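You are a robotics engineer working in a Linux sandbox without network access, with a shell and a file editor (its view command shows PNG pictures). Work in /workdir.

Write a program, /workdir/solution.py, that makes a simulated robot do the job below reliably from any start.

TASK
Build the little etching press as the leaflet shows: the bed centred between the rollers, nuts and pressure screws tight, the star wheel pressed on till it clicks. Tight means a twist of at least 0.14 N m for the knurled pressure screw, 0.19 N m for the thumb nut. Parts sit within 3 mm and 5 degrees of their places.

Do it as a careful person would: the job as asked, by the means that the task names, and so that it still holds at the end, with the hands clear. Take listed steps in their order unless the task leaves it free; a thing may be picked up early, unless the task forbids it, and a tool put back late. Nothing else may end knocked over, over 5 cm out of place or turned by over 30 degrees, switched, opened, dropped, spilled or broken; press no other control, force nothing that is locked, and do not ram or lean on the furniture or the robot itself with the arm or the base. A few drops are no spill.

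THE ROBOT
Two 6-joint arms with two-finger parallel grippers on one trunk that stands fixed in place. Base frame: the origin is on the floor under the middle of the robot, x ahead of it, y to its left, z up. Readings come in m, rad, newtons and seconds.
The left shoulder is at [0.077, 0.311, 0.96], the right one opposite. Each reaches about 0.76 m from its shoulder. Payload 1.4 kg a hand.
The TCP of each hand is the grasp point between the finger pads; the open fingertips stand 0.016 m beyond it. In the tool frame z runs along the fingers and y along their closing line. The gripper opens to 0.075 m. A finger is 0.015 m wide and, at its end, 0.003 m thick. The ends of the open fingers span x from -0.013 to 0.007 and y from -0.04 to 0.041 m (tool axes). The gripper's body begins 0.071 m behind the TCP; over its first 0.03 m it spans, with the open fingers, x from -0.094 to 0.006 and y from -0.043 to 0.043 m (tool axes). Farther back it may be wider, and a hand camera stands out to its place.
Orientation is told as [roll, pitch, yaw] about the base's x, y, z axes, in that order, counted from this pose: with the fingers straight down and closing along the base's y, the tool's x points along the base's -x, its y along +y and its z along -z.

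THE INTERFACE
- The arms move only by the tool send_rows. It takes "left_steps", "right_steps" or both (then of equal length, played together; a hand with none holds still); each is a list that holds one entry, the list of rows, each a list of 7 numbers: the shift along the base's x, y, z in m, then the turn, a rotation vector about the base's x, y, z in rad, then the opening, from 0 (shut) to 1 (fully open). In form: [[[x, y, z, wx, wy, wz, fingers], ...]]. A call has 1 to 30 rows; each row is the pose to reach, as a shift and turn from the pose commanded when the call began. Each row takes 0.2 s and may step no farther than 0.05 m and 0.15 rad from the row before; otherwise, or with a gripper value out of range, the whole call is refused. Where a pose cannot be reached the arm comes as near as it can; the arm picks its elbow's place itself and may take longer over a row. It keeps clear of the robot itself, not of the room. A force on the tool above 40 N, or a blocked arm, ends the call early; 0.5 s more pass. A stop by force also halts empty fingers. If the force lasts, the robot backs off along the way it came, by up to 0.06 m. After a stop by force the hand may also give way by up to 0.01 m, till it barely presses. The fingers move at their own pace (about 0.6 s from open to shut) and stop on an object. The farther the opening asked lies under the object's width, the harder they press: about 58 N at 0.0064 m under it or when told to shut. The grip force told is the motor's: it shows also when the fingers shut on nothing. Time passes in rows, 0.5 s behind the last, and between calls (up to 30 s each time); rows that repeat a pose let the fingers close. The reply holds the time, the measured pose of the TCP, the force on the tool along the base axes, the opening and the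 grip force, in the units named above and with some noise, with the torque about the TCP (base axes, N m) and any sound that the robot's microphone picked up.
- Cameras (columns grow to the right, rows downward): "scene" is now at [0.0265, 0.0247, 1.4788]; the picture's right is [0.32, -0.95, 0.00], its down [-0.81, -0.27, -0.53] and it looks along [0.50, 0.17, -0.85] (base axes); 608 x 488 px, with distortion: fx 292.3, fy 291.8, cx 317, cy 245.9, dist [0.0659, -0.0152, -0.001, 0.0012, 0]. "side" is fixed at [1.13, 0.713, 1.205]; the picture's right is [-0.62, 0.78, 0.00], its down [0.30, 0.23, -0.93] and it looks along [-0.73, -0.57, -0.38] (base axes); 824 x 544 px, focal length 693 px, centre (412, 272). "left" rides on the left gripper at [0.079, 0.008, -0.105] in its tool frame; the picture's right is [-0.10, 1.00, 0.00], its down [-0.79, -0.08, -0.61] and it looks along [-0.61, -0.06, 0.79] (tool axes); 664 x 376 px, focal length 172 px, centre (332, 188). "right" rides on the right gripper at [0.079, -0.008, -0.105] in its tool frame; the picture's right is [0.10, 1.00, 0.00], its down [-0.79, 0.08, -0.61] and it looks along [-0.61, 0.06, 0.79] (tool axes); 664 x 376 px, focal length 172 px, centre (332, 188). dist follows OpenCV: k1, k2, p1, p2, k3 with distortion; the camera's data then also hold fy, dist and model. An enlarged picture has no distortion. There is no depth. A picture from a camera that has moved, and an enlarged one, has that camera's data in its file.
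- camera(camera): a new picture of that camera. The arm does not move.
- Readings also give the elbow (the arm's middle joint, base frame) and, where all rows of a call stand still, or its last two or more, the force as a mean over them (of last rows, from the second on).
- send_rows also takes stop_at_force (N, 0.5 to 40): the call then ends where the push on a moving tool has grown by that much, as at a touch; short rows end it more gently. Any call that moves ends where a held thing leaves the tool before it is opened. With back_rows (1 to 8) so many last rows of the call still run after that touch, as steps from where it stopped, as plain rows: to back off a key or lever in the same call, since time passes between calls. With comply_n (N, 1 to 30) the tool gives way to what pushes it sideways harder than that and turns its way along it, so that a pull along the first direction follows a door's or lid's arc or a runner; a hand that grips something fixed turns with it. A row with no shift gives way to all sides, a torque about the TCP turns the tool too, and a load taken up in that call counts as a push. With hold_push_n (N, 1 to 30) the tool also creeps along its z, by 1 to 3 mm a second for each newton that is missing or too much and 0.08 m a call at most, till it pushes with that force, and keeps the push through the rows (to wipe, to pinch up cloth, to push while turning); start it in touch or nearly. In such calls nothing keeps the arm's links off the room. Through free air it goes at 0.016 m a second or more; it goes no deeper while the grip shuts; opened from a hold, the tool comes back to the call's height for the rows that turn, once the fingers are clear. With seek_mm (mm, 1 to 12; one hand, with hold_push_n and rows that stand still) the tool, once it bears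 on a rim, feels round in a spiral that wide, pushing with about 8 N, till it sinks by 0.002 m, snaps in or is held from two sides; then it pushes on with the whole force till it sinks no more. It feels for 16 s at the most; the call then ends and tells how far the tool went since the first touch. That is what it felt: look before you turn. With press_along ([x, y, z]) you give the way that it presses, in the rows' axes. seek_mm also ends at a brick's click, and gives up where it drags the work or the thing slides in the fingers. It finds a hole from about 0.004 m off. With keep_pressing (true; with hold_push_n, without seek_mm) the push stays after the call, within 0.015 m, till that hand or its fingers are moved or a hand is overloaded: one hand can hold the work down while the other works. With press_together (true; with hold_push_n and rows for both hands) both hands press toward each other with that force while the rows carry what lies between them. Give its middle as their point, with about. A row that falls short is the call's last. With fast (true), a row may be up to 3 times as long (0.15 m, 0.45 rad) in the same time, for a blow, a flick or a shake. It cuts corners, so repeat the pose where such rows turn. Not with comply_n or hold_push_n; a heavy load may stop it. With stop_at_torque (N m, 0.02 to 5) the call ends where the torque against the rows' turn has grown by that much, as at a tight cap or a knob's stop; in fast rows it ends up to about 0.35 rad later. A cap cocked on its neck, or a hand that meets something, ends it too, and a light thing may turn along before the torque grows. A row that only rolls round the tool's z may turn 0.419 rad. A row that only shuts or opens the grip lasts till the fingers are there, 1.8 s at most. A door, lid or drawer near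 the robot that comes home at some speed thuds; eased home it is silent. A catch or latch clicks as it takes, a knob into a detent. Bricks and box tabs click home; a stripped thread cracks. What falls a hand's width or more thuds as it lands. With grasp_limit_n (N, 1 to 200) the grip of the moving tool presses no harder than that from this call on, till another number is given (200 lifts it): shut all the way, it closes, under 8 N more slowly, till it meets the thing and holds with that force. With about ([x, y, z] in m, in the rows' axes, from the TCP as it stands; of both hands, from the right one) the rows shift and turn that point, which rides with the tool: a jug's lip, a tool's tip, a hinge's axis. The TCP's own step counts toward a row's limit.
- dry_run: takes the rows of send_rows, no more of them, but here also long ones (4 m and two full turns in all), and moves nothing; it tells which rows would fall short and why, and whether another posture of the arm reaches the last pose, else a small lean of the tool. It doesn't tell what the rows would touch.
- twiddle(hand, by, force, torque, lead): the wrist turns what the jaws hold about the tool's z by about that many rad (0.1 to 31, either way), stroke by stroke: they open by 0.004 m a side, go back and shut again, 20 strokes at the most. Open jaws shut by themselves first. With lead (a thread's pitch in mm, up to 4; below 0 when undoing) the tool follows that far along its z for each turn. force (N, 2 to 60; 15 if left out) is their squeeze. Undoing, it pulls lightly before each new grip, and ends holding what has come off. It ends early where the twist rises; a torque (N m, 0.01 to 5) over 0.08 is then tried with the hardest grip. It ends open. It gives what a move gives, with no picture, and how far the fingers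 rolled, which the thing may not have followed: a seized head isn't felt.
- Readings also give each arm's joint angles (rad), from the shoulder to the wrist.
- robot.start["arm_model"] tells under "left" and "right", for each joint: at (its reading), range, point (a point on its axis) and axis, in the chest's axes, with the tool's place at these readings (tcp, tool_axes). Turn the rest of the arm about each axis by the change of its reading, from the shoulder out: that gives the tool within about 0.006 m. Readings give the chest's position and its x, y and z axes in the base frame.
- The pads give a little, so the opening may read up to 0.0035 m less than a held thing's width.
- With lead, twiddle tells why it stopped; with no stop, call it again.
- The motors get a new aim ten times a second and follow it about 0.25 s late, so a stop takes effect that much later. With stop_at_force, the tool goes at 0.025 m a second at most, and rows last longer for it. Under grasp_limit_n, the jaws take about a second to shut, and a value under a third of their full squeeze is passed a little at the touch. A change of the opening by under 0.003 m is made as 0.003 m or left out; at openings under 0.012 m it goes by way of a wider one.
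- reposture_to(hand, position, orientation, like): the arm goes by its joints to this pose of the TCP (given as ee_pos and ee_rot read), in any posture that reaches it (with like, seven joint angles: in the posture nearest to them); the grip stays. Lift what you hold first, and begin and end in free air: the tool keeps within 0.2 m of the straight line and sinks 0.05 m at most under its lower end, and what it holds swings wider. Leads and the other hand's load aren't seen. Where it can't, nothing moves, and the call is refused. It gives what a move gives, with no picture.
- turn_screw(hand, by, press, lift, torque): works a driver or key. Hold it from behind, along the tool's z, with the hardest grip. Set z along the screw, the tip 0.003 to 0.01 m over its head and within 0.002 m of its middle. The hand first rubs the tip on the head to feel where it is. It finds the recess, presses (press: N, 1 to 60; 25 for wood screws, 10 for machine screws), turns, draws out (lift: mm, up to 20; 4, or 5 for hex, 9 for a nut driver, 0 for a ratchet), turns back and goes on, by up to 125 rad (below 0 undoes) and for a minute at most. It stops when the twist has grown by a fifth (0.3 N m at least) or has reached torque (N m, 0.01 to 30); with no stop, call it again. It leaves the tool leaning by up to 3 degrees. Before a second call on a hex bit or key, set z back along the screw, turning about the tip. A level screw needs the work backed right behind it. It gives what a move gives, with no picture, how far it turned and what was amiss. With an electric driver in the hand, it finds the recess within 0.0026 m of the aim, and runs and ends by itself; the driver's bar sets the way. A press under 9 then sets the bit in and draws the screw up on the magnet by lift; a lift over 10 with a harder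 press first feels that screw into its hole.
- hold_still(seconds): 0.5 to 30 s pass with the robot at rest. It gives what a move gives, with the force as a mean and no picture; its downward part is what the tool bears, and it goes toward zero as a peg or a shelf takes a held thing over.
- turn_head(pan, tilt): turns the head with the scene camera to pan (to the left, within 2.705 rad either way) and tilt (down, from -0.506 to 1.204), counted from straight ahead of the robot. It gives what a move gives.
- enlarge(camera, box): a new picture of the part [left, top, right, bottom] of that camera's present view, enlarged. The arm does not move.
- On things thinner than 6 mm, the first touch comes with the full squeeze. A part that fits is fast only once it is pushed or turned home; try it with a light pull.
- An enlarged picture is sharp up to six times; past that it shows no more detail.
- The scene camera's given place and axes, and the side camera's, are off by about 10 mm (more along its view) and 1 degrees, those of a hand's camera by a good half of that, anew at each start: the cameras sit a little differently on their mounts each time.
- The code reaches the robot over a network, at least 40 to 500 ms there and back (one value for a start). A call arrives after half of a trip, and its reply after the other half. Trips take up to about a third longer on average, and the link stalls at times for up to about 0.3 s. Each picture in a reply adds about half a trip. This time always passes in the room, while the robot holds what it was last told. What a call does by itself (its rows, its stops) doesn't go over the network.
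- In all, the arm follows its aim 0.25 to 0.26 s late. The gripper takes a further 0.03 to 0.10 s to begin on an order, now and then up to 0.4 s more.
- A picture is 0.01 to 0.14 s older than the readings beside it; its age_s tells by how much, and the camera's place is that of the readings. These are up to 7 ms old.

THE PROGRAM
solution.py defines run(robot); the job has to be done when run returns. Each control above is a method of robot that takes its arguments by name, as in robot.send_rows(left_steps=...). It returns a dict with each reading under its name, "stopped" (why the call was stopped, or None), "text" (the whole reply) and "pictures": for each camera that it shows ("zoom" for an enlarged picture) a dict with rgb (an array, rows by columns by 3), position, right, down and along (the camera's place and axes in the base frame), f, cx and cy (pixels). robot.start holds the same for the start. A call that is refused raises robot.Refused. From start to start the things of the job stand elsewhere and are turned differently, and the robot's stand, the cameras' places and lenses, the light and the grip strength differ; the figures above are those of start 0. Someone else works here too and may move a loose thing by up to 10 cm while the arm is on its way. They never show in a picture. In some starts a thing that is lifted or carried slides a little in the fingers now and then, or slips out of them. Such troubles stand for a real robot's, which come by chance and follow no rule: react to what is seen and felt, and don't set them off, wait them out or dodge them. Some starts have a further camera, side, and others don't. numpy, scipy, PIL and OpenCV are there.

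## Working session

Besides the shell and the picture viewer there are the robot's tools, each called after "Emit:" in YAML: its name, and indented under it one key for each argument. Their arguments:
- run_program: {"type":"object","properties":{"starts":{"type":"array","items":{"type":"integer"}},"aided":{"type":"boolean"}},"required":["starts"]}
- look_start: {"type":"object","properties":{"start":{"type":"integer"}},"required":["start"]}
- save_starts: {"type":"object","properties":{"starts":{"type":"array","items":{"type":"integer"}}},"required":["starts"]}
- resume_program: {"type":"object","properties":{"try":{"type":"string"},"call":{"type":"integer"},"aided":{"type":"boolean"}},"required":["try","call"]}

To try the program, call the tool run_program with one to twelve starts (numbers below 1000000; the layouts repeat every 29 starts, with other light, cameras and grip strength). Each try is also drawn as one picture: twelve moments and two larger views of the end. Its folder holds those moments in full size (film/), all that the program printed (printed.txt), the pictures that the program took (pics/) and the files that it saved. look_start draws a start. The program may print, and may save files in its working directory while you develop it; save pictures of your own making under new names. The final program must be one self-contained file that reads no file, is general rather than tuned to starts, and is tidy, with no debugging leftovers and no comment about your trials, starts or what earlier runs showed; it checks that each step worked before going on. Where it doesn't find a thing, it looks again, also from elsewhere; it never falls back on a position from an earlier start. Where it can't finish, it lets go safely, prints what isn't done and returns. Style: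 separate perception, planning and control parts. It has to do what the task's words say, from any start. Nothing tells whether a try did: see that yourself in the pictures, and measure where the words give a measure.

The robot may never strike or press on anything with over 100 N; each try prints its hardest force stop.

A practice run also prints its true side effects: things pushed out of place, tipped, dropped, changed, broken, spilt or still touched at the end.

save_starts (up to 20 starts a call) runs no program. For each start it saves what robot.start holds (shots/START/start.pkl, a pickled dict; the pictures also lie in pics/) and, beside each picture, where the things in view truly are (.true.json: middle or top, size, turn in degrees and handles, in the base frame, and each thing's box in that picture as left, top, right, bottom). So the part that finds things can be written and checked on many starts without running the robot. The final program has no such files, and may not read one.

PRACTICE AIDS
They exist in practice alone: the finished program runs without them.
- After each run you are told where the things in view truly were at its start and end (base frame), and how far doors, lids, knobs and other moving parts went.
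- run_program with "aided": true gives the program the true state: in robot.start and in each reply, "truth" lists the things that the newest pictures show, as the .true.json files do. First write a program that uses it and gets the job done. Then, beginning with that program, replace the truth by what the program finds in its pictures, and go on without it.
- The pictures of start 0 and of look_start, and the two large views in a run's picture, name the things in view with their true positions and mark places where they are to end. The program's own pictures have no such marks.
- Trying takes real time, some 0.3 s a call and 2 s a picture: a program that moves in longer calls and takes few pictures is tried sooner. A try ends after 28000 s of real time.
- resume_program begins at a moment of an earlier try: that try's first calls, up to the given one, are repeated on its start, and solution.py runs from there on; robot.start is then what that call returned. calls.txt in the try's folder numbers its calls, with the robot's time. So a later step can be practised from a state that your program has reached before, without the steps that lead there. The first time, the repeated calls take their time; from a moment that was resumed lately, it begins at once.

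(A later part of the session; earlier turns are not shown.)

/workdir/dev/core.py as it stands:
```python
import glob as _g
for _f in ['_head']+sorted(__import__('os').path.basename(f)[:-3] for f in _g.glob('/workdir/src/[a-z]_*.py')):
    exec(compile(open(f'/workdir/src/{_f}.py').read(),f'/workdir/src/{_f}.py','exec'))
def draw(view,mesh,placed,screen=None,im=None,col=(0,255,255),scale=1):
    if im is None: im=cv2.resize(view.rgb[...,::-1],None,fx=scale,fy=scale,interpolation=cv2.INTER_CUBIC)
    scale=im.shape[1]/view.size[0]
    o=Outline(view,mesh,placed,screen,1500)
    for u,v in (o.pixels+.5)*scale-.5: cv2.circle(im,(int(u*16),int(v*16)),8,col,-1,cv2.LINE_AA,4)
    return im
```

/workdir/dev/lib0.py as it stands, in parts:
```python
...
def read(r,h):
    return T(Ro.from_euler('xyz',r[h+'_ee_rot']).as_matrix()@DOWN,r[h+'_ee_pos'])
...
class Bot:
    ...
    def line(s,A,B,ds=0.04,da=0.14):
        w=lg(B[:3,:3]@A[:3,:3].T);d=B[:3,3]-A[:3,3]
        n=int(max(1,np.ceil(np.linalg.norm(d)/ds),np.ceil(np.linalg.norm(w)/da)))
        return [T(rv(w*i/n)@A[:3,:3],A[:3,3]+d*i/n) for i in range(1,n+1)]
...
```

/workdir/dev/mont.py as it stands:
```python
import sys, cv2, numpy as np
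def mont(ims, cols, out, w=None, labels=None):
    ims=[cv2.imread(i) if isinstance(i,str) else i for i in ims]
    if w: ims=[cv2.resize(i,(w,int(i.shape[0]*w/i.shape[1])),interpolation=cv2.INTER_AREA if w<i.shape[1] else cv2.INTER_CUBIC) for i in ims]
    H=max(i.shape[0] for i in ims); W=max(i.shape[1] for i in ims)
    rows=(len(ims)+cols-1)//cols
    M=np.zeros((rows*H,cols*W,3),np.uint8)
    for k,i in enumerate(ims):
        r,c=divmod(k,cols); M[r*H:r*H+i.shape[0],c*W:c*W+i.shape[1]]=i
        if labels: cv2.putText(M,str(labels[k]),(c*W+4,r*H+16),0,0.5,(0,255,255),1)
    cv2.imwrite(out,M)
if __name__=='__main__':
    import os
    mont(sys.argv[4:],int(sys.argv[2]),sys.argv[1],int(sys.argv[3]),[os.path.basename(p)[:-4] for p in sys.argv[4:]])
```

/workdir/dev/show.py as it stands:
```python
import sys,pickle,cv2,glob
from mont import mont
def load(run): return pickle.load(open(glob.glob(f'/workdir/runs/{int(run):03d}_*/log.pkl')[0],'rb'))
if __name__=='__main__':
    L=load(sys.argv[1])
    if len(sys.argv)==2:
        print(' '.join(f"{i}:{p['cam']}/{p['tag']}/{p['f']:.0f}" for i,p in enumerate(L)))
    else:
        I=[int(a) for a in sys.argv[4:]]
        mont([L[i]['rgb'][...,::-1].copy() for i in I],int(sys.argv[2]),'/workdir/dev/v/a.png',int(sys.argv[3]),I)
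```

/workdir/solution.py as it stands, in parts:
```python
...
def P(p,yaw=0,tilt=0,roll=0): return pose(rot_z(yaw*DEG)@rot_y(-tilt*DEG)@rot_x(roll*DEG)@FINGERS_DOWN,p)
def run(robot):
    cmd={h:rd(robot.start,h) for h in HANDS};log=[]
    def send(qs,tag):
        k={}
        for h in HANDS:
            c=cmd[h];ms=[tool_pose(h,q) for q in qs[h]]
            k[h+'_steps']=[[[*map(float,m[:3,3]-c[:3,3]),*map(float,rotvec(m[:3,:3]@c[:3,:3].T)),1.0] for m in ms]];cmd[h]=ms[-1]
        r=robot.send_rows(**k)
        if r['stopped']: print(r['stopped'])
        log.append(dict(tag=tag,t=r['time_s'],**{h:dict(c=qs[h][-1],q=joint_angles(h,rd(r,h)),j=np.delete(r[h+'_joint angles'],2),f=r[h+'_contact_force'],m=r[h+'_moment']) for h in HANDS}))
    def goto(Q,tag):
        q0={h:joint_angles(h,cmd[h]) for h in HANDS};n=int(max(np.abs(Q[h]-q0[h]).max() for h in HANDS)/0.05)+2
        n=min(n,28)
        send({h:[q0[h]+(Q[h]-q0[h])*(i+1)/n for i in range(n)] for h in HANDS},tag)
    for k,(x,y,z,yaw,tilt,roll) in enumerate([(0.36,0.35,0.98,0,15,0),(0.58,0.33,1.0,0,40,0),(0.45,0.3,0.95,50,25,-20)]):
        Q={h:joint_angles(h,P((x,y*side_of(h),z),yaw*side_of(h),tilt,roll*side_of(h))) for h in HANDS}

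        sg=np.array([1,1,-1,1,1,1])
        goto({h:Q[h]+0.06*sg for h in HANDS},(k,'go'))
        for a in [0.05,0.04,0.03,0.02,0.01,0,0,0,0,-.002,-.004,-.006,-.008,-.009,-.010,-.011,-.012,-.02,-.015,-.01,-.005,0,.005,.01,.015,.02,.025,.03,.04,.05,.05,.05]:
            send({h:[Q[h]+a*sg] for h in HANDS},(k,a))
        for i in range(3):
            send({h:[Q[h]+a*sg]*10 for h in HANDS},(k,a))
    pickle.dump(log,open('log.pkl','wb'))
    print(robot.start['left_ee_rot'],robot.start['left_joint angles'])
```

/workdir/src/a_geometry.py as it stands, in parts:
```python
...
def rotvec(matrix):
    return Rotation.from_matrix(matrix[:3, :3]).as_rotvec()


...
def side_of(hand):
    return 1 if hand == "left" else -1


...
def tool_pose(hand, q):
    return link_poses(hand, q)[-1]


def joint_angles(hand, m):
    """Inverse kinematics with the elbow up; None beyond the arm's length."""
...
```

```bash
cd /workdir/dev && cat > h1.py <<'EOF'
from core import *; import pickle
import matplotlib; matplotlib.use('Agg'); import matplotlib.pyplot as plt
L=pickle.load(open('../runs/012_start5/log.pkl','rb'))
fig,ax=plt.subplots(2,6,figsize=(18,7))
for hi,h in enumerate(HANDS):
  for k in range(3):
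    ls=[l for l in L if l['tag'][0]==k];q0=ls[7][h]['c']
    for j in range(6):
        ax[hi,j].plot([(l[h]['c'][j]-q0[j])*1e3 for l in ls],[(l[h]['q'][j]-q0[j])*1e3 for l in ls],'.-');ax[hi,j].grid(True)
plt.tight_layout();plt.savefig('v/a.png',dpi=90)
np.set_printoptions(precision=1,suppress=True,linewidth=200)
ls=[l for l in L if l['tag'][0]==1];q0=ls[7]['left']['c']
for l in ls: print(round(l['t'],1),l['tag'][1],(l['left']['q']-q0)*1e3,np.array(l['left']['f']),np.array(l['left']['m'])*100)
EOF
python h1.py
```

```text
Traceback (most recent call last):
  File "/workdir/dev/h1.py", line 2, in <module>
    import matplotlib; matplotlib.use('Agg'); import matplotlib.pyplot as plt
    ^^^^^^^^^^^^^^^^^
ModuleNotFoundError: No module named 'matplotlib'
```

```bash
cd /workdir/dev && cat > plot.py <<'EOF'
import cv2,numpy as np
COL=[(200,80,0),(0,120,255),(0,150,0),(0,0,200),(160,0,160),(90,90,90),(160,160,0)]
def panel(series,w=300,h=260,title=''):
    im=np.full((h,w,3),255,np.uint8);X=np.concatenate([np.asarray(s[0],float) for s in series]);Y=np.concatenate([np.asarray(s[1],float) for s in series])
    x0,x1,y0,y1=np.nanmin(X),np.nanmax(X)+1e-9,np.nanmin(Y),np.nanmax(Y)+1e-9
    f=lambda x,y:(int(40+(x-x0)/(x1-x0)*(w-50)),int(h-20-(y-y0)/(y1-y0)*(h-35)))
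    def ticks(a,b):
        s=10**np.floor(np.log10((b-a)/2.5));s*=[1,2,5][int(np.searchsorted([7,14],(b-a)/s))];return np.arange(np.ceil(a/s)*s,b,s)
    for t in ticks(x0,x1): cv2.line(im,f(t,y0),f(t,y1),(220,)*3);cv2.putText(im,f'{t:.4g}' if abs(t)>1e-9 else '0',(f(t,y0)[0]-8,h-5),0,.35,0)
    for t in ticks(y0,y1): cv2.line(im,f(x0,t),f(x1,t),(220,)*3);cv2.putText(im,f'{t:.4g}' if abs(t)>1e-9 else '0',(2,f(x0,t)[1]+3),0,.35,0)
    for k,s in enumerate(series):
        p=[f(x,y) for x,y in zip(s[0],s[1])]
        if len(s)<3: cv2.polylines(im,[np.array(p)],False,COL[k%7],1,cv2.LINE_AA)
        for q in p: cv2.circle(im,q,2,COL[k%7],-1)
    cv2.putText(im,title,(45,12),0,.45,0);return im
EOF
cat > h1.py <<'EOF'
from core import *; import pickle
from plot import panel;from mont import mont
L=pickle.load(open('../runs/012_start5/log.pkl','rb'));ims=[]
for hi,h in enumerate(HANDS):
  for j in range(6):
    S=[]
    for k in range(3):
      ls=[l for l in L if l['tag'][0]==k];q0=ls[7][h]['c']
      S.append(([(l[h]['c'][j]-q0[j])*1e3 for l in ls],[(l[h]['q'][j]-l[h]['c'][j])*1e3 for l in ls]))
    ims.append(panel(S,title=f'{h} j{j+1} err vs cmd'))
mont(ims,6,'v/a.png')
np.set_printoptions(precision=1,suppress=True,linewidth=200)
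ls=[l for l in L if l['tag'][0]==1];q0=ls[7]['left']['c']
for l in ls: print(round(l['t'],1),l['tag'][1],(l['left']['q']-q0)*1e3,np.array(l['left']['f']),np.array(l['left']['m'])*100)
EOF
python h1.py
```

```text
40.1 go [ 52.9  41.4 -42.5  77.   46.8  44. ] [-2.9 -0.4 -0.8] [-1.  6. -4.]
41.0 0.05 [ 50.4  43.1 -49.4  68.4  45.5  45.2] [-2.1 -0.6  0.2] [-1.  3.  1.]
41.8 0.04 [ 46.1  43.9 -52.3  70.5  42.8  44.2] [-1.3 -0.1 -0.5] [3. 4. 3.]
42.6 0.03 [ 35.2  43.5 -48.8  53.4  40.5  42.8] [2.1 0.  0.2] [ 0.  5. -1.]
43.5 0.02 [ 22.9  41.1 -32.3  37.5  26.   29. ] [ 3.3 -0.7  1.6] [0. 5. 2.]
44.2 0.01 [ 14.3  41.2 -25.3  28.5  20.6  24.6] [4.1 0.5 0.9] [-3.  0.  1.]
45.0 0 [  3.4  30.6 -16.   18.2   8.5  12.3] [3.  0.3 0.6] [2. 2. 2.]
45.9 0 [  3.6  29.3 -11.1  12.6   7.    9.4] [ 3.4 -0.1  1.4] [-1. -1.  5.]
46.7 0 [  3.3  29.9 -12.4  13.4   5.6   7.6] [2.8 0.5 0.8] [2. 2. 4.]
47.5 0 [  3.3  29.9 -12.4  13.4   5.6   7.6] [2.9 0.3 0.6] [ 2. -1.  2.]
48.2 -0.002 [  3.3  29.9 -12.4  13.4   5.6   7.6] [ 3.8 -0.3  0.2] [-4.  3.  1.]
49.0 -0.004 [  0.5  29.7 -11.4  12.6   5.1   7. ] [2.  0.  0.7] [ 1.  4. -1.]
49.8 -0.006 [ -0.6  29.9 -12.1  13.1   4.5   6.1] [ 2.4 -0.7  0.1] [-1.  0. -2.]
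50.8 -0.008 [-2.2 28.7 -9.5 11.8  2.2  3.2] [ 1.8 -0.7  0.6] [-2.  2.  2.]
51.6 -0.009 [-3.1 28.9 -9.7 12.   0.9  4.1] [2.2 0.5 0.4] [1. 3. 2.]
52.6 -0.01 [ -3.9  25.1 -11.2  12.3  -1.5   2.9] [ 3.4 -0.1  0.9] [-2.  3.  7.]
53.4 -0.011 [-3.4 16.4  5.1  2.7  0.5  1.8] [4.2 0.  1.5] [-3.  5.  6.]
54.2 -0.012 [-4.8 16.8  5.  -0.5 -2.5  0.8] [2.8 0.4 0.5] [0. 3. 0.]
55.2 -0.02 [-16.4   7.8  10.7  -8.5 -15.  -10.8] [ 2.6 -0.2 -0.2] [1. 3. 7.]
56.0 -0.015 [-13.3   7.7  10.   -7.9 -11.7  -9.2] [ 2.7 -0.5 -0.9] [-1.  1. -2.]
56.8 -0.01 [-10.5   9.2   7.6  -5.1 -11.1  -8.6] [ 1.1 -0.4  0.6] [-4. -3.  1.]
57.6 -0.005 [ -9.8   9.1   7.8  -5.2 -10.6  -8.1] [2.8 0.6 0.8] [0. 0. 1.]
58.4 0 [ -9.6   9.    8.8  -6.  -10.5  -7.9] [ 1.1 -0.3 -0.1] [ 3. -1. -2.]
59.2 0.005 [ -5.7   7.8  11.9  -9.  -10.   -7.2] [ 1.   0.3 -0.4] [-3.  1. -5.]
60.1 0.01 [ 5.   8.5 11.6 -8.   1.4 -2.1] [-3.  -0.1 -1.2] [ 2. -5. -1.]
60.9 0.015 [10.6  7.8 12.7 -8.6  4.6  0.7] [-1.8 -0.8 -1.9] [ 0. -4. -3.]
61.7 0.02 [11.5  9.3  3.1  1.5  4.8  4.4] [-1.9  0.4 -0.7] [ 2. -2. -2.]
62.6 0.025 [16.3  9.9 -1.9  3.8 10.1 16. ] [-3.3  0.3 -1.4] [-2. -2. -3.]
63.4 0.03 [23.5  9.  -8.5 11.  16.8 19.2] [-2.7  0.2 -0.5] [ 2. -2. -4.]
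64.1 0.04 [ 32.3  16.5 -14.5  17.3  23.3  24.3] [-2.8  0.9 -0.7] [ 3. -3.  0.]
64.9 0.05 [ 43.1  27.3 -23.   25.7  36.4  36.5] [-2.8 -0.1 -1.2] [-2. -3. -5.]
65.7 0.05 [ 43.   29.  -26.4  29.5  37.5  38. ] [-2.4  0.6 -1.3] [-1. -4. -3.]
66.5 0.05 [ 43.   29.  -26.4  29.5  37.5  38. ] [-2.6  0.2 -1.4] [-1. -5. -3.]
69.1 0.05 [ 43.   29.  -26.4  29.5  37.5  38. ] [-3.1  1.1 -0.2] [-2. -2. -4.]
71.7 0.05 [ 43.   29.  -26.4  29.5  37.5  38. ] [-2.9  0.3 -1.7] [-1. -3. -1.]
74.3 0.05 [ 43.   29.  -26.4  29.5  37.5  38. ] [-2.6 -1.  -0.6] [ 1. -4. -4.]
```

View /workdir/dev/v/a.png

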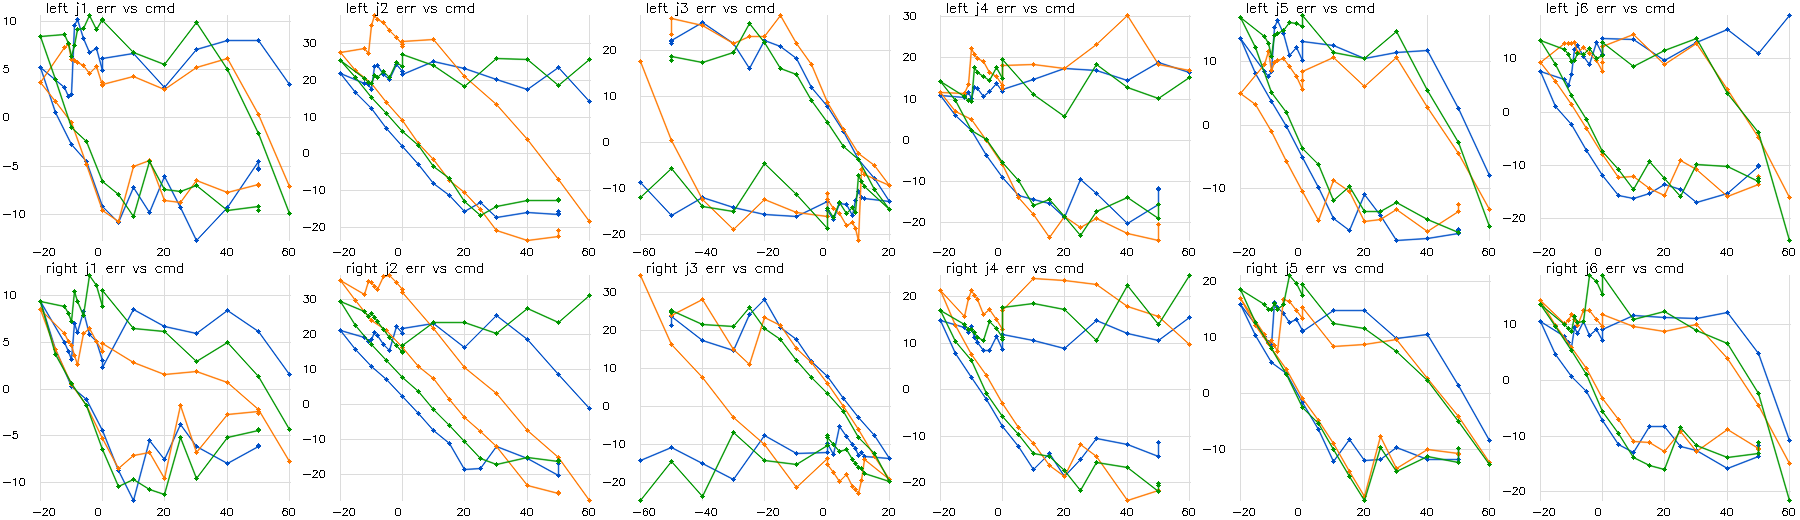

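```bash
cd /workdir/dev && cat > h2.py <<'EOF'
from core import *; import pickle
L=pickle.load(open('../runs/012_start5/log.pkl','rb'))
np.set_printoptions(precision=1,suppress=True,linewidth=200)
for k,h in ((1,'left'),(0,'right')):
  ls=[l for l in L if l['tag'][0]==k];q0=ls[7][h]['c']
  for l in ls: print(round(l['t'],1),l['tag'][1],(l[h]['j']-q0)*1e3,(l[h]['q']-l[h]['j'])*1e3,(tool_pose(h,l[h]['q'])[:3,3]-tool_pose(h,q0)[:3,3])*1e3)
EOF
python h2.py
```

```text
40.1 go [ 53.   42.3 -44.5  77.7  45.3  42.4] [-0.1 -0.8  2.  -0.7  1.5  1.6] [ -6.3 -21.8 -13.9]
41.0 0.05 [ 50.   42.3 -48.5  67.7  45.3  44.4] [ 0.3  0.8 -0.9  0.7  0.2  0.8] [ -3.  -20.7 -11.3]
41.8 0.04 [ 46.   42.3 -50.5  67.7  43.3  44.4] [ 0.1  1.6 -1.8  2.8 -0.5 -0.2] [ -2.9 -18.9 -10.9]
42.6 0.03 [ 36.   42.3 -46.5  51.7  41.3  42.4] [-0.8  1.2 -2.3  1.7 -0.7  0.4] [  0.  -13.5 -10.1]
43.5 0.02 [ 23.   42.3 -34.5  37.7  27.3  30.4] [-0.1 -1.2  2.2 -0.2 -1.2 -1.4] [  0.   -8.9 -13.1]
44.2 0.01 [ 15.   41.3 -25.5  28.7  20.3  23.4] [-0.7 -0.1  0.2 -0.2  0.3  1.2] [  0.4  -5.1 -14.7]
45.0 0 [  4.   30.3 -15.5  16.7   8.3  13.4] [-0.6  0.4 -0.5  1.5  0.2 -1.1] [  0.3  -0.9 -11.6]
45.9 0 [ 2.  28.3 -9.5 11.7  6.3  9.4] [ 1.6  1.  -1.6  1.   0.8  0. ] [  0.5  -1.1 -12.1]
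46.7 0 [ 2.  28.3 -9.5 11.7  6.3  9.4] [ 1.3  1.6 -2.9  1.8 -0.7 -1.8] [  0.6  -1.1 -12. ]
47.5 0 [ 2.  28.3 -9.5 11.7  6.3  9.4] [ 1.3  1.6 -2.9  1.8 -0.7 -1.8] [  0.6  -1.1 -12. ]
48.2 -0.002 [ 2.  28.3 -9.5 11.7  6.3  9.4] [ 1.3  1.6 -2.9  1.8 -0.7 -1.8] [  0.6  -1.1 -12. ]
49.0 -0.004 [  1.   28.3 -11.5  11.7   4.3   7.4] [-0.5  1.4  0.1  0.9  0.9 -0.4] [  0.5   0.3 -12.2]
49.8 -0.006 [ -1.   28.3 -11.5  13.7   4.3   6.4] [ 0.4  1.6 -0.6 -0.5  0.2 -0.3] [  0.5   0.8 -12.1]
50.8 -0.008 [ -3.   28.3 -11.5  13.7   3.3   4.4] [ 0.7  0.5  2.  -1.8 -1.1 -1.2] [  0.2   1.4 -12.3]
51.6 -0.009 [ -3.   28.3 -11.5  11.7   1.3   4.4] [-0.1  0.6  1.8  0.3 -0.4 -0.3] [  0.2   1.6 -12.3]
52.6 -0.01 [ -3.   25.3 -11.5  13.7   1.3   4.4] [-1.  -0.2  0.3 -1.3 -2.8 -1.5] [ 0.3  1.7 -9.9]
53.4 -0.011 [-5.  18.3  3.5  2.7 -0.7  0.4] [ 1.6 -1.9  1.6  0.   1.2  1.4] [ -1.1   1.7 -10.4]
54.2 -0.012 [-5.  18.3  3.5  1.7 -2.7  0.4] [ 0.2 -1.5  1.5 -2.2  0.2  0.5] [ -0.4   2.  -10.2]
55.2 -0.02 [-17.    7.3  10.5  -7.3 -14.7  -9.6] [ 0.6  0.5  0.3 -1.1 -0.3 -1.2] [-0.4  6.5 -6.8]
56.0 -0.015 [-13.    7.3  10.5  -7.3 -12.7  -9.6] [-0.4  0.4 -0.4 -0.6  1.   0.4] [-0.3  5.4 -6.6]
56.8 -0.01 [-12.    7.3  10.5  -7.3 -10.7  -9.6] [ 1.5  1.9 -2.9  2.3 -0.3  1. ] [-0.3  4.  -6.8]
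57.6 -0.005 [-10.    7.3  10.5  -7.3 -10.7  -9.6] [ 0.1  1.8 -2.7  2.2  0.1  1.5] [-0.3  3.7 -6.8]
58.4 0 [-10.    7.3  10.5  -7.3 -10.7  -7.6] [ 0.3  1.7 -1.7  1.3  0.2 -0.3] [-0.3  3.6 -7. ]
59.2 0.005 [ -6.    7.3  10.5  -7.3 -10.7  -7.6] [ 0.3  0.5  1.4 -1.6  0.8  0.5] [-0.2  1.6 -7.2]
60.1 0.01 [ 4.   7.3 10.5 -7.3 -0.7 -2.6] [ 1.   1.2  1.1 -0.7  2.1  0.5] [-0.1 -2.3 -7.6]
60.9 0.015 [ 9.   7.3 10.5 -7.3  4.3  0.4] [ 1.6  0.5  2.3 -1.2  0.4  0.3] [-0.1 -4.8 -7.6]
61.7 0.02 [11.   9.3  5.5 -0.3  4.3  4.4] [ 0.4  0.  -2.4  1.9  0.5  0. ] [-0.3 -5.4 -6. ]
62.6 0.025 [16.   9.3 -1.5  2.7 10.3 16.4] [ 0.2  0.6 -0.4  1.1 -0.2 -0.4] [ 0.3 -7.5 -4.7]
63.4 0.03 [23.   9.3 -8.5 11.7 17.3 20.4] [ 0.5 -0.3  0.  -0.7 -0.5 -1.2] [  0.1 -10.3  -2.7]
64.1 0.04 [ 32.   18.3 -16.5  20.7  24.3  23.4] [ 0.2 -1.8  2.  -3.4 -1.   0.9] [  0.3 -14.   -5. ]
64.9 0.05 [ 43.   27.3 -23.5  27.7  36.3  35.4] [ 0.1  0.   0.5 -1.9  0.1  1.1] [  0.6 -18.   -8.3]
65.7 0.05 [ 43.   27.3 -23.5  27.7  38.3  37.4] [-0.1  1.7 -2.9  1.8 -0.7  0.6] [  0.5 -17.8  -8.3]
66.5 0.05 [ 43.   27.3 -23.5  27.7  38.3  37.4] [-0.1  1.7 -2.9  1.8 -0.7  0.6] [  0.5 -17.8  -8.3]
69.1 0.05 [ 43.   27.3 -23.5  27.7  38.3  37.4] [-0.1  1.7 -2.9  1.8 -0.7  0.6] [  0.5 -17.8  -8.3]
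71.7 0.05 [ 43.   27.3 -23.5  27.7  38.3  37.4] [-0.1  1.7 -2.9  1.8 -0.7  0.6] [  0.5 -17.8  -8.3]
74.3 0.05 [ 43.   27.3 -23.5  27.7  38.3  37.4] [-0.1  1.7 -2.9  1.8 -0.7  0.6] [  0.5 -17.8  -8.3]
3.2 go [ 60.4  58.8 -75.3  75.3  51.8  47.9] [ 1.1  0.1  1.   0.2 -0.3  1.2] [ 2.3 12.1  2.1]
4.0 0.05 [ 55.4  58.8 -61.3  61.3  49.8  53.9] [ 0.7 -0.2  0.4 -0.7  1.6  0.8] [ 2.5 10.7 -1.2]
4.8 0.04 [ 48.4  57.8 -55.3  52.3  49.8  51.9] [-0.   0.7  0.2 -0.3  0.7  0.2] [ 2.9  8.3 -2.6]
5.6 0.03 [ 36.4  55.8 -48.3  45.3  40.8  42.9] [-0.5 -0.3 -0.8 -0.4 -1.2 -1.9] [ 2.8  5.8 -3.3]
6.5 0.02 [ 27.4  36.8 -27.3  29.3  35.8  30.9] [-0.8 -0.5 -0.4 -0.4 -1.1  0.4] [ 0.8  3.6 -3.3]
7.4 0.01 [ 18.4  32.8 -22.3  21.3  24.8  21.9] [ 0.1  0.6 -0.  -0.7 -0.2 -0.3] [ 1.3  2.3 -3.8]
8.2 0 [  3.4  20.8 -12.3  12.3  12.8   9.9] [-1.2  0.9  0.2 -0.5 -1.9 -0.8] [ 0.3 -0.8 -3.1]
9.0 0 [  3.4  20.8 -12.3  10.3   9.8   7.9] [-0.3 -0.4  2.5 -1.6  1.3 -0.8] [ 0.5 -0.7 -3.3]
9.8 0 [  3.4  20.8 -12.3  10.3   9.8   7.9] [-0.3 -0.4  2.5 -1.6  1.3 -0.8] [ 0.5 -0.7 -3.3]
10.6 0 [  3.4  20.8 -12.3  10.3   9.8   7.9] [-0.3 -0.4  2.5 -1.6  1.3 -0.8] [ 0.5 -0.7 -3.3]
11.4 -0.002 [  3.4  20.8 -12.3  10.3   9.8   7.9] [-0.3 -0.4  1.7 -0.8  1.3 -0.8] [ 0.5 -0.7 -3.1]
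12.2 -0.004 [ 1.4 11.8 -1.3  5.3  9.8  4.9] [ 0.4 -0.3  0.1 -0.9 -1.2 -0.8] [-0.7 -0.6 -3. ]
13.0 -0.006 [ 1.4 11.8 -1.3  1.3  7.8  4.9] [ 0.8 -0.5 -0.7  1.1  0.4 -0.3] [ 0.  -0.5 -2.7]
13.8 -0.008 [-2.6 11.8 -3.3  1.3  7.8  0.9] [ 0.6 -0.1  1.2  0.9 -0.6 -0.4] [-0.1 -1.8 -2.8]
14.6 -0.009 [-2.6 11.8 -3.3  1.3  7.8  0.9] [ 0.6 -0.1  1.2  0.9 -0.6 -0.4] [-0.1 -1.8 -2.8]
15.3 -0.01 [-7.6  6.8 -1.3  1.3 -1.2 -2.1] [ 0.7  1.7 -1.6  2.3 -0.4 -2.1] [-0.3 -2.  -1.7]
16.1 -0.011 [-7.6  6.8 -1.3  1.3 -3.2 -4.1] [ 0.5  0.3  0.1  0.1  1.3 -0.1] [-0.2 -2.  -1.7]
16.9 -0.012 [-7.6  6.8 -1.3  1.3 -3.2 -4.1] [ 0.5  0.3  0.1  0.1  1.3 -0.1] [-0.2 -2.  -1.7]
17.7 -0.02 [-10.6   1.8   7.7  -5.7  -3.2  -9.1] [-0.1 -0.5 -1.3  0.5 -1.  -0.4] [-0.7 -2.9 -2. ]
18.5 -0.015 [-10.6   1.8   7.7  -6.7  -4.2  -9.1] [-0.2 -1.1 -0.5 -0.6 -0.6 -1.3] [-0.4 -2.9 -2. ]
19.3 -0.01 [-9.6  1.8  7.7 -6.7 -3.2 -9.1] [-0.1 -1.  -0.6 -0.6 -1.3 -0.3] [-0.3 -2.6 -2. ]
20.1 -0.005 [-7.6  1.8  7.7 -6.7 -3.2 -8.1] [ 1.5  0.4 -0.7 -0.5  1.6  1.1] [-0.2 -1.9 -2.4]
20.9 0 [-5.6  1.8  7.7 -6.7 -3.2 -8.1] [ 1.1  0.5  0.1 -1.3  1.6  0.8] [-0.1 -1.4 -2.6]
21.9 0.005 [-3.6  1.8  7.7 -6.7 -3.2 -8.1] [-0.2  0.7 -1.  -0.5  1.7  1.5] [ 0.  -1.2 -2.4]
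22.7 0.01 [-2.6  1.8  7.7 -5.7 -1.2 -2.1] [ 0.7  1.  -0.1 -1.4 -1.1 -0.8] [-0.1 -0.3 -2.7]
23.5 0.015 [10.4  3.8  7.7  1.3  5.8  5.9] [-1.   0.2 -2.  -0.1  0.8  0.9] [-1.3  2.3 -2.7]
24.3 0.02 [13.4  3.8  7.7  1.3  9.8 12.9] [-1.  -2.3  0.2 -0.  -1.9 -1.3] [-1.8  3.3 -2.6]
25.1 0.025 [22.4  6.8 -1.3 10.3 12.8 12.9] [-1.2  0.1  0.5 -0.4  0.3  0.3] [-1.4  5.1 -1.9]
25.9 0.03 [ 24.4  17.8 -13.3  17.3  19.8  16.9] [-0.6  0.3 -2.1  2.1  0.4  0.5] [ 0.   4.7 -1.3]
26.7 0.04 [ 31.4  24.8 -22.3  28.3  28.8  23.9] [ 0.6 -0.3 -0.3 -0.  -0.8  0.2] [-0.1  6.2 -1.3]
27.5 0.05 [ 43.4  29.8 -26.3  36.3  37.8  35.9] [ 0.4  0.1  0.  -0.7  0.3  0.4] [-0.6  8.7 -1.9]
28.3 0.05 [ 43.4  32.8 -27.3  38.3  40.8  37.9] [ 0.5  0.4 -1.5  0.4 -0.8  0.3] [-0.7  8.5 -2.2]
29.1 0.05 [ 43.4  32.8 -27.3  38.3  40.8  37.9] [ 0.5  0.4 -1.5  0.4 -0.8  0.3] [-0.7  8.5 -2.2]
31.7 0.05 [ 43.4  32.8 -27.3  38.3  40.8  37.9] [ 0.5  0.4 -1.5  0.4 -0.8  0.3] [-0.7  8.5 -2.2]
34.3 0.05 [ 43.4  32.8 -27.3  38.3  40.8  37.9] [ 0.5  0.4 -1.5  0.4 -0.8  0.3] [-0.7  8.5 -2.2]
36.9 0.05 [ 43.4  32.8 -27.3  38.3  40.8  37.9] [ 0.5  0.4 -1.5  0.4 -0.8  0.3] [-0.7  8.5 -2.2]
```

```bash
cd /workdir && python - <<'EOF'
s=open('solution.py').read()
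i=s.index("    for k,(x,y,z");
s=s[:i]+'''    Q={h:joint_angles(h,P((0.52,0.33*side_of(h),0.98),0,35,0)) for h in HANDS}
    sg=np.array([1,1,-1,1,1,1])
    goto({h:Q[h]+0.06*sg for h in HANDS},(0,'go'))
    for k,seq in enumerate([[0,0,0],[.045,.03,.015,0,0,0],[.03,.02,.015,.012,.009,.006,.003,0,0,0],[-.04,-.04,.03,.03,-.025,-.025,.02,.02,-.015,-.015,.01,.01,0,0]]):
        for i in range(8):
            send({h:[Q[h]+a*sg for a in [.07,.07]+seq] for h in HANDS},(k+1,'rep'))
    for i in range(8):
        send({h:[Q[h]+a*sg for a in [.07,.07,0,0]] for h in HANDS},(5,'x'))
        send({h:[Q[h]+a*sg for a in [-.005,-.005]] for h in HANDS},(6,'x'))
        send({h:[Q[h]+a*sg for a in [-.01,-.01]] for h in HANDS},(7,'x'))
    pickle.dump(log,open('log.pkl','wb'))
    print(robot.send_rows(left_steps=[[[0,0,0,0,0,0,1]]])['text'])
'''
open('solution.py','w').write(s)
EOF
```

```text
(no output)
```

Emit:
run_program:
  starts: [5]

```text
start 5: the program ran to its end; ended at 117 s after 58 calls; force stops 0; side effects: none; picture: runs/013_start5/film.png
truly, at the start (base frame, m): press stand middle [0.544, 0.152, 0.825], turned -88.0 degrees; long drive roller middle [0.451, 0.44, 0.765], turned 15.0 degrees; short pressure roller middle [0.526, 0.459, 0.765], turned 176.0 degrees; press bed middle [0.542, 0.292, 0.751], turned -88.0 degrees; bearing block middle [0.378, -0.008, 0.754], turned 40.0 degrees; bridge middle [0.358, 0.377, 0.748], turned 18.0 degrees; bearing block middle [0.683, -0.039, 0.754], turned -37.0 degrees; bridge middle [0.686, 0.204, 0.748], turned 1.0 degrees; knurled pressure screw middle [0.713, -0.156, 0.768], turned -69.0 degrees; thumb nut middle [0.404, -0.098, 0.747], turned -101.0 degrees; thumb nut middle [0.559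, -0.17, 0.747], turned -74.0 degrees; knurled pressure screw middle [0.734, -0.212, 0.768], turned -69.0 degrees; thumb nut middle [0.544, -0.257, 0.747], turned -67.0 degrees; thumb nut middle [0.601, -0.258, 0.747], turned -67.0 degrees; star wheel middle [0.55, -0.038, 0.754], turned -159.0 degrees; roller cradle middle [0.488, 0.456, 0.747], turned -85.0 degrees
truly, at the end (base frame, m): press stand middle [0.544, 0.152, 0.825], turned -88.0 degrees; long drive roller middle [0.451, 0.44, 0.765], turned 15.0 degrees; short pressure roller middle [0.526, 0.459, 0.765], turned 176.0 degrees; press bed middle [0.542, 0.292, 0.751], turned -88.0 degrees; bearing block middle [0.378, -0.008, 0.754], turned 40.0 degrees; bridge middle [0.358, 0.377, 0.748], turned 18.0 degrees; bearing block middle [0.683, -0.039, 0.754], turned -37.0 degrees; bridge middle [0.686, 0.204, 0.748], turned 1.0 degrees; knurled pressure screw middle [0.713, -0.156, 0.768], turned -69.0 degrees; thumb nut middle [0.404, -0.098, 0.747], turned -101.0 degrees; thumb nut middle [0.559, -0.17, 0.747], turned -74.0 degrees; knurled pressure screw middle [0.734, -0.212, 0.768], turned -69.0 degrees; thumb nut middle [0.544, -0.257, 0.747], turned -67.0 degrees; thumb nut middle [0.601, -0.258, 0.747], turned -67.0 degrees; star wheel middle [0.55, -0.038, 0.754], turned -159.0 degrees; roller cradle middle [0.488, 0.456, 0.747], turned -85.0 degrees
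time_s: 117.2
left_ee_pos: [0.5184, 0.3305, 0.9739]
left_ee_rot: [-0.002, -0.595, 0.008]
left_contact_force: [2.5, 0.1, 1.3]
left_mean force: [2.57, 0.27, 0.44]
left_moment: [0.0, 0.01, 0.03]
left_gripper_width: 0.075
left_grasp_force: 0.0
left_joint angles: [-0.075, 0.346, 0.0, 1.508, 0.695, 1.532, -0.056]
left_elbow: [0.1689, 0.3081, 1.2079]
right_ee_pos: [0.5198, -0.3318, 0.9761]
right_ee_rot: [0.004, -0.593, -0.007]
right_contact_force: [2.6, 0.2, 0.5]
right_mean force: [2.35, 0.13, 0.45]
right_moment: [-0.03, -0.01, -0.02]
right_gripper_width: 0.075
right_grasp_force: 0.1
right_joint angles: [-0.08, 0.353, 0.0, 1.489, 0.707, 1.525, -0.061]
right_elbow: [0.171, -0.309, 1.208]
left joints allow a turn about the tool's z of: [1.92, -2.094]
chest position: [-0.0001, -0.0001, 0.96]
chest axes: [[1.0, 0.0, 0.0], [0.0, 1.0, 0.0], [0.0, 0.0, 1.0]]
head pan, tilt: [0.185, 0.983]
```

```bash
cd /workdir/dev && cat > h2.py <<'EOF'
from core import *; import pickle
L=pickle.load(open('../runs/013_start5/log.pkl','rb'))
np.set_printoptions(precision=1,suppress=True,linewidth=200)
for h in HANDS:
 for k in range(1,8):
  ls=[l for l in L if l['tag'][0]==k];q0=L[1][h]['c']
  E=np.array([np.r_[(l[h]['j']-q0)*1e3,(tool_pose(h,l[h]['q'])[:3,3]-tool_pose(h,q0)[:3,3])*1e3] for l in ls])
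  print(h,k,E.mean(0),E.std(0))
  if h=='left' and k in(1,4): print(E)
EOF
python h2.py
```

```text
left 1 [-2.5 21.7 -6.4 13.1 10.4  8.  -1.1  2.5 -8.6] [3.6 4.2 4.2 2.6 1.8 1.6 0.6 1.4 1.1]
[[  2.7  30.1 -12.9  15.8  13.   10.3   0.1   0.5  -9.8]
 [  2.7  19.1  -0.9  11.8  13.   10.3  -1.7   0.5  -9.4]
 [ -4.3  17.1  -2.9   9.8  10.    7.3  -1.5   2.8  -7.8]
 [ -7.3  17.1  -2.9  13.8   8.    7.3  -2.1   4.7  -8.3]
 [ -2.3  24.1  -9.9  15.8  10.    7.3  -0.9   2.1  -8.7]
 [ -2.3  19.1  -7.9  13.8  11.    7.3  -0.8   2.8  -7. ]
 [ -7.3  24.1  -2.9   8.8  10.    5.3  -1.1   4.3 -10.4]
 [ -2.3  23.1 -10.9  15.8   8.    9.3  -0.9   2.1  -7.8]]
left 2 [ 5.1 22.6 -7.3 10.8 10.5  8.4 -0.3 -1.  -8.3] [2.1 3.7 4.6 3.  1.8 1.5 0.7 0.8 0.6]
left 3 [  6.2  26.6 -13.9  16.9  11.9  10.6   0.   -1.4  -8.4] [1.9 2.7 4.1 2.8 3.3 2.4 0.5 0.4 0.7]
left 4 [-0.4  3.2  6.  -0.5  0.5  0.  -1.1  0.2 -3.6] [2.  5.4 4.6 3.3 2.2 1.9 0.8 0.8 2. ]
[[-0.3 10.1  2.1 -4.2 -1.   0.3  0.4  0.4 -5. ]
 [-0.3 10.1  2.1  1.8  3.   0.3 -0.6  0.2 -5.5]
 [-4.3  2.1  2.1  2.8 -3.  -3.7 -1.3  1.3 -2.4]
 [-0.3 -1.9  9.1 -0.2  1.  -1.7 -2.3  0.4 -3. ]
 [ 1.7  9.1  4.1  1.8 -1.   2.3 -0.9 -0.6 -5. ]
 [-0.3  2.1 16.1 -7.2  3.   0.3 -1.9  0.3 -6.1]
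 [-2.3 -3.9  8.1 -0.2  3.   0.3 -1.7  1.2 -0.9]
 [ 2.7 -1.9  4.1  1.8 -1.   2.3 -0.9 -1.4 -0.7]]
left 5 [  0.1  25.7 -13.5  20.8  13.   12.8  -1.1   1.4  -8.5] [2.7 4.1 4.4 3.9 3.4 3.6 0.8 1.  0.9]
left 6 [ -1.9  23.2 -12.2  14.6   6.7   6.5  -0.1   1.6  -7.2] [2.3 4.7 4.9 3.4 1.9 2.4 0.6 1.  1.3]
left 7 [-3.6 16.8 -6.5  8.3  1.5  0.6 -0.2  1.8 -6. ] [2.1 3.7 5.7 4.1 2.6 2.1 0.8 0.8 0.7]
right 1 [ -0.1  25.5 -11.   12.3  11.8  10.9   0.1  -1.5  -8.9] [ 3.9  8.  17.1 10.5  2.9  3.5  1.9  1.4  1.8]
right 2 [  5.5  25.1 -12.2  14.5  12.4  10.4  -0.    0.9  -8. ] [1.  3.4 4.6 4.  1.8 0.8 0.5 0.4 0.5]
right 3 [  5.2  28.2 -14.5  17.1  11.4  11.3   0.1   1.1  -9. ] [2.4 3.8 4.8 4.7 3.6 1.9 0.5 0.4 0.8]
right 4 [ 0.9  3.6  0.5  0.9  0.7 -0.5 -0.3  0.2 -2. ] [2.  4.8 7.3 3.6 2.9 2.8 1.1 0.7 1.4]
right 5 [  1.1  31.5 -17.7  17.   16.9  12.8   0.7  -1.6  -9.3] [3.2 6.6 8.3 5.3 3.  3.  1.2 1.2 1.5]
right 6 [ -1.1  27.7 -14.3  11.8   9.    7.6   1.1  -1.7  -8.2] [2.6 4.6 5.9 4.  2.1 2.7 1.1 1.  1.3]
right 7 [-4.3 18.5 -7.8  6.   1.3  0.8  0.6 -2.  -6. ] [0.9 3.5 7.1 4.8 2.  2.3 1.  0.6 1.2]
```

```bash
cd /workdir/dev && cat > h3.py <<'EOF'
from core import *; import pickle
np.set_printoptions(precision=2,suppress=True,linewidth=200)
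def jac(h,q):
    m=tool_pose(h,q);J=[]
    for j in range(6):
        n=tool_pose(h,q+1e-5*np.eye(6)[j]);J.append(np.r_[n[:3,3]-m[:3,3],rotvec(n[:3,:3]@m[:3,:3].T)]/1e-5)
    return np.array(J).T
L=pickle.load(open('../runs/012_start5/log.pkl','rb'))
for h in HANDS:
  for k in range(3):
    ls=[l for l in L if l['tag'][0]==k]
    T=np.array([jac(h,l[h]['q']).T@np.r_[l[h]['f'],l[h]['m']] for l in ls]);E=np.array([l[h]['j']-l[h]['c'] for l in ls])
    fit=np.array([np.polyfit(E[:,j],T[:,j],1) for j in range(6)]);print(h,k,fit[:,0],fit[:,1],np.array([(T[:,j]-np.polyval(fit[j],E[:,j])).std() for j in range(6)]))
EOF
python h3.py
```

```text
left 0 [  9.86 -13.65  38.63 -27.97  -2.32   1.31] [ 0.    0.03 -0.2  -0.05  0.   -0.  ] [0.14 0.14 0.2  0.15 0.08 0.03]
left 1 [ 11.67 -11.71  39.19 -26.4   -1.64   1.95] [ 0.04  0.15 -0.18 -0.04 -0.01  0.  ] [0.25 0.28 0.4  0.44 0.09 0.03]
left 2 [  6.06 -14.96  44.9  -28.96  -1.53   6.52] [-0.05  0.13 -0.08 -0.02  0.02  0.01] [0.21 0.21 0.24 0.15 0.09 0.05]
right 0 [  8.01  -9.51  35.04 -31.12  -2.39   1.14] [ 0.01  0.02 -0.17 -0.04 -0.    0.01] [0.15 0.14 0.22 0.15 0.08 0.03]
right 1 [ 15.9  -11.78  35.05 -23.98  -1.47   2.12] [ 0.    0.12 -0.17 -0.02  0.   -0.  ] [0.24 0.25 0.36 0.43 0.08 0.03]
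right 2 [ 17.42 -11.37  33.45 -23.65  -3.75   5.96] [-0.03  0.1  -0.15 -0.09  0.02  0.01] [0.15 0.2  0.27 0.18 0.07 0.05]
```

```bash
cd /workdir/dev && python show.py 5 3 600 10 13 16 19 22 25
```

```text
(no output)
```

View /workdir/dev/v/a.png

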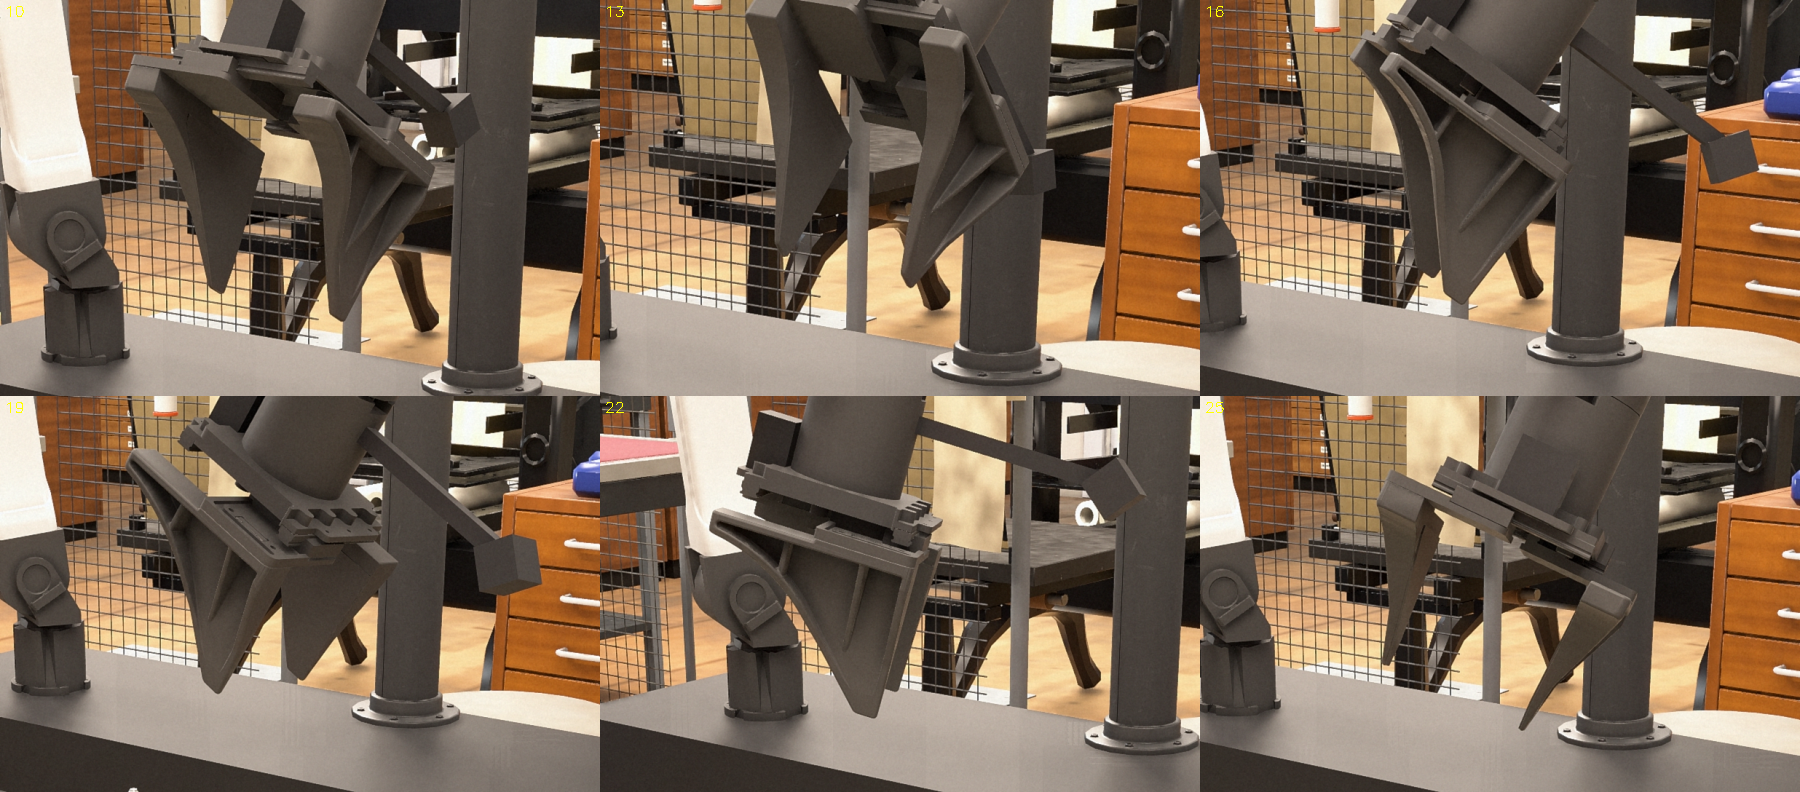

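```bash
cd /workdir/dev && python - <<'EOF'
from mont import mont;import cv2,glob
ims=[cv2.imread(glob.glob(f'../shots/{s}/pics/*scene.png')[0])[70:370,110:560] for s in range(28)]
mont(ims,6,'v/a.png',320,list(range(28)))
EOF
```

```text
(no output)
```

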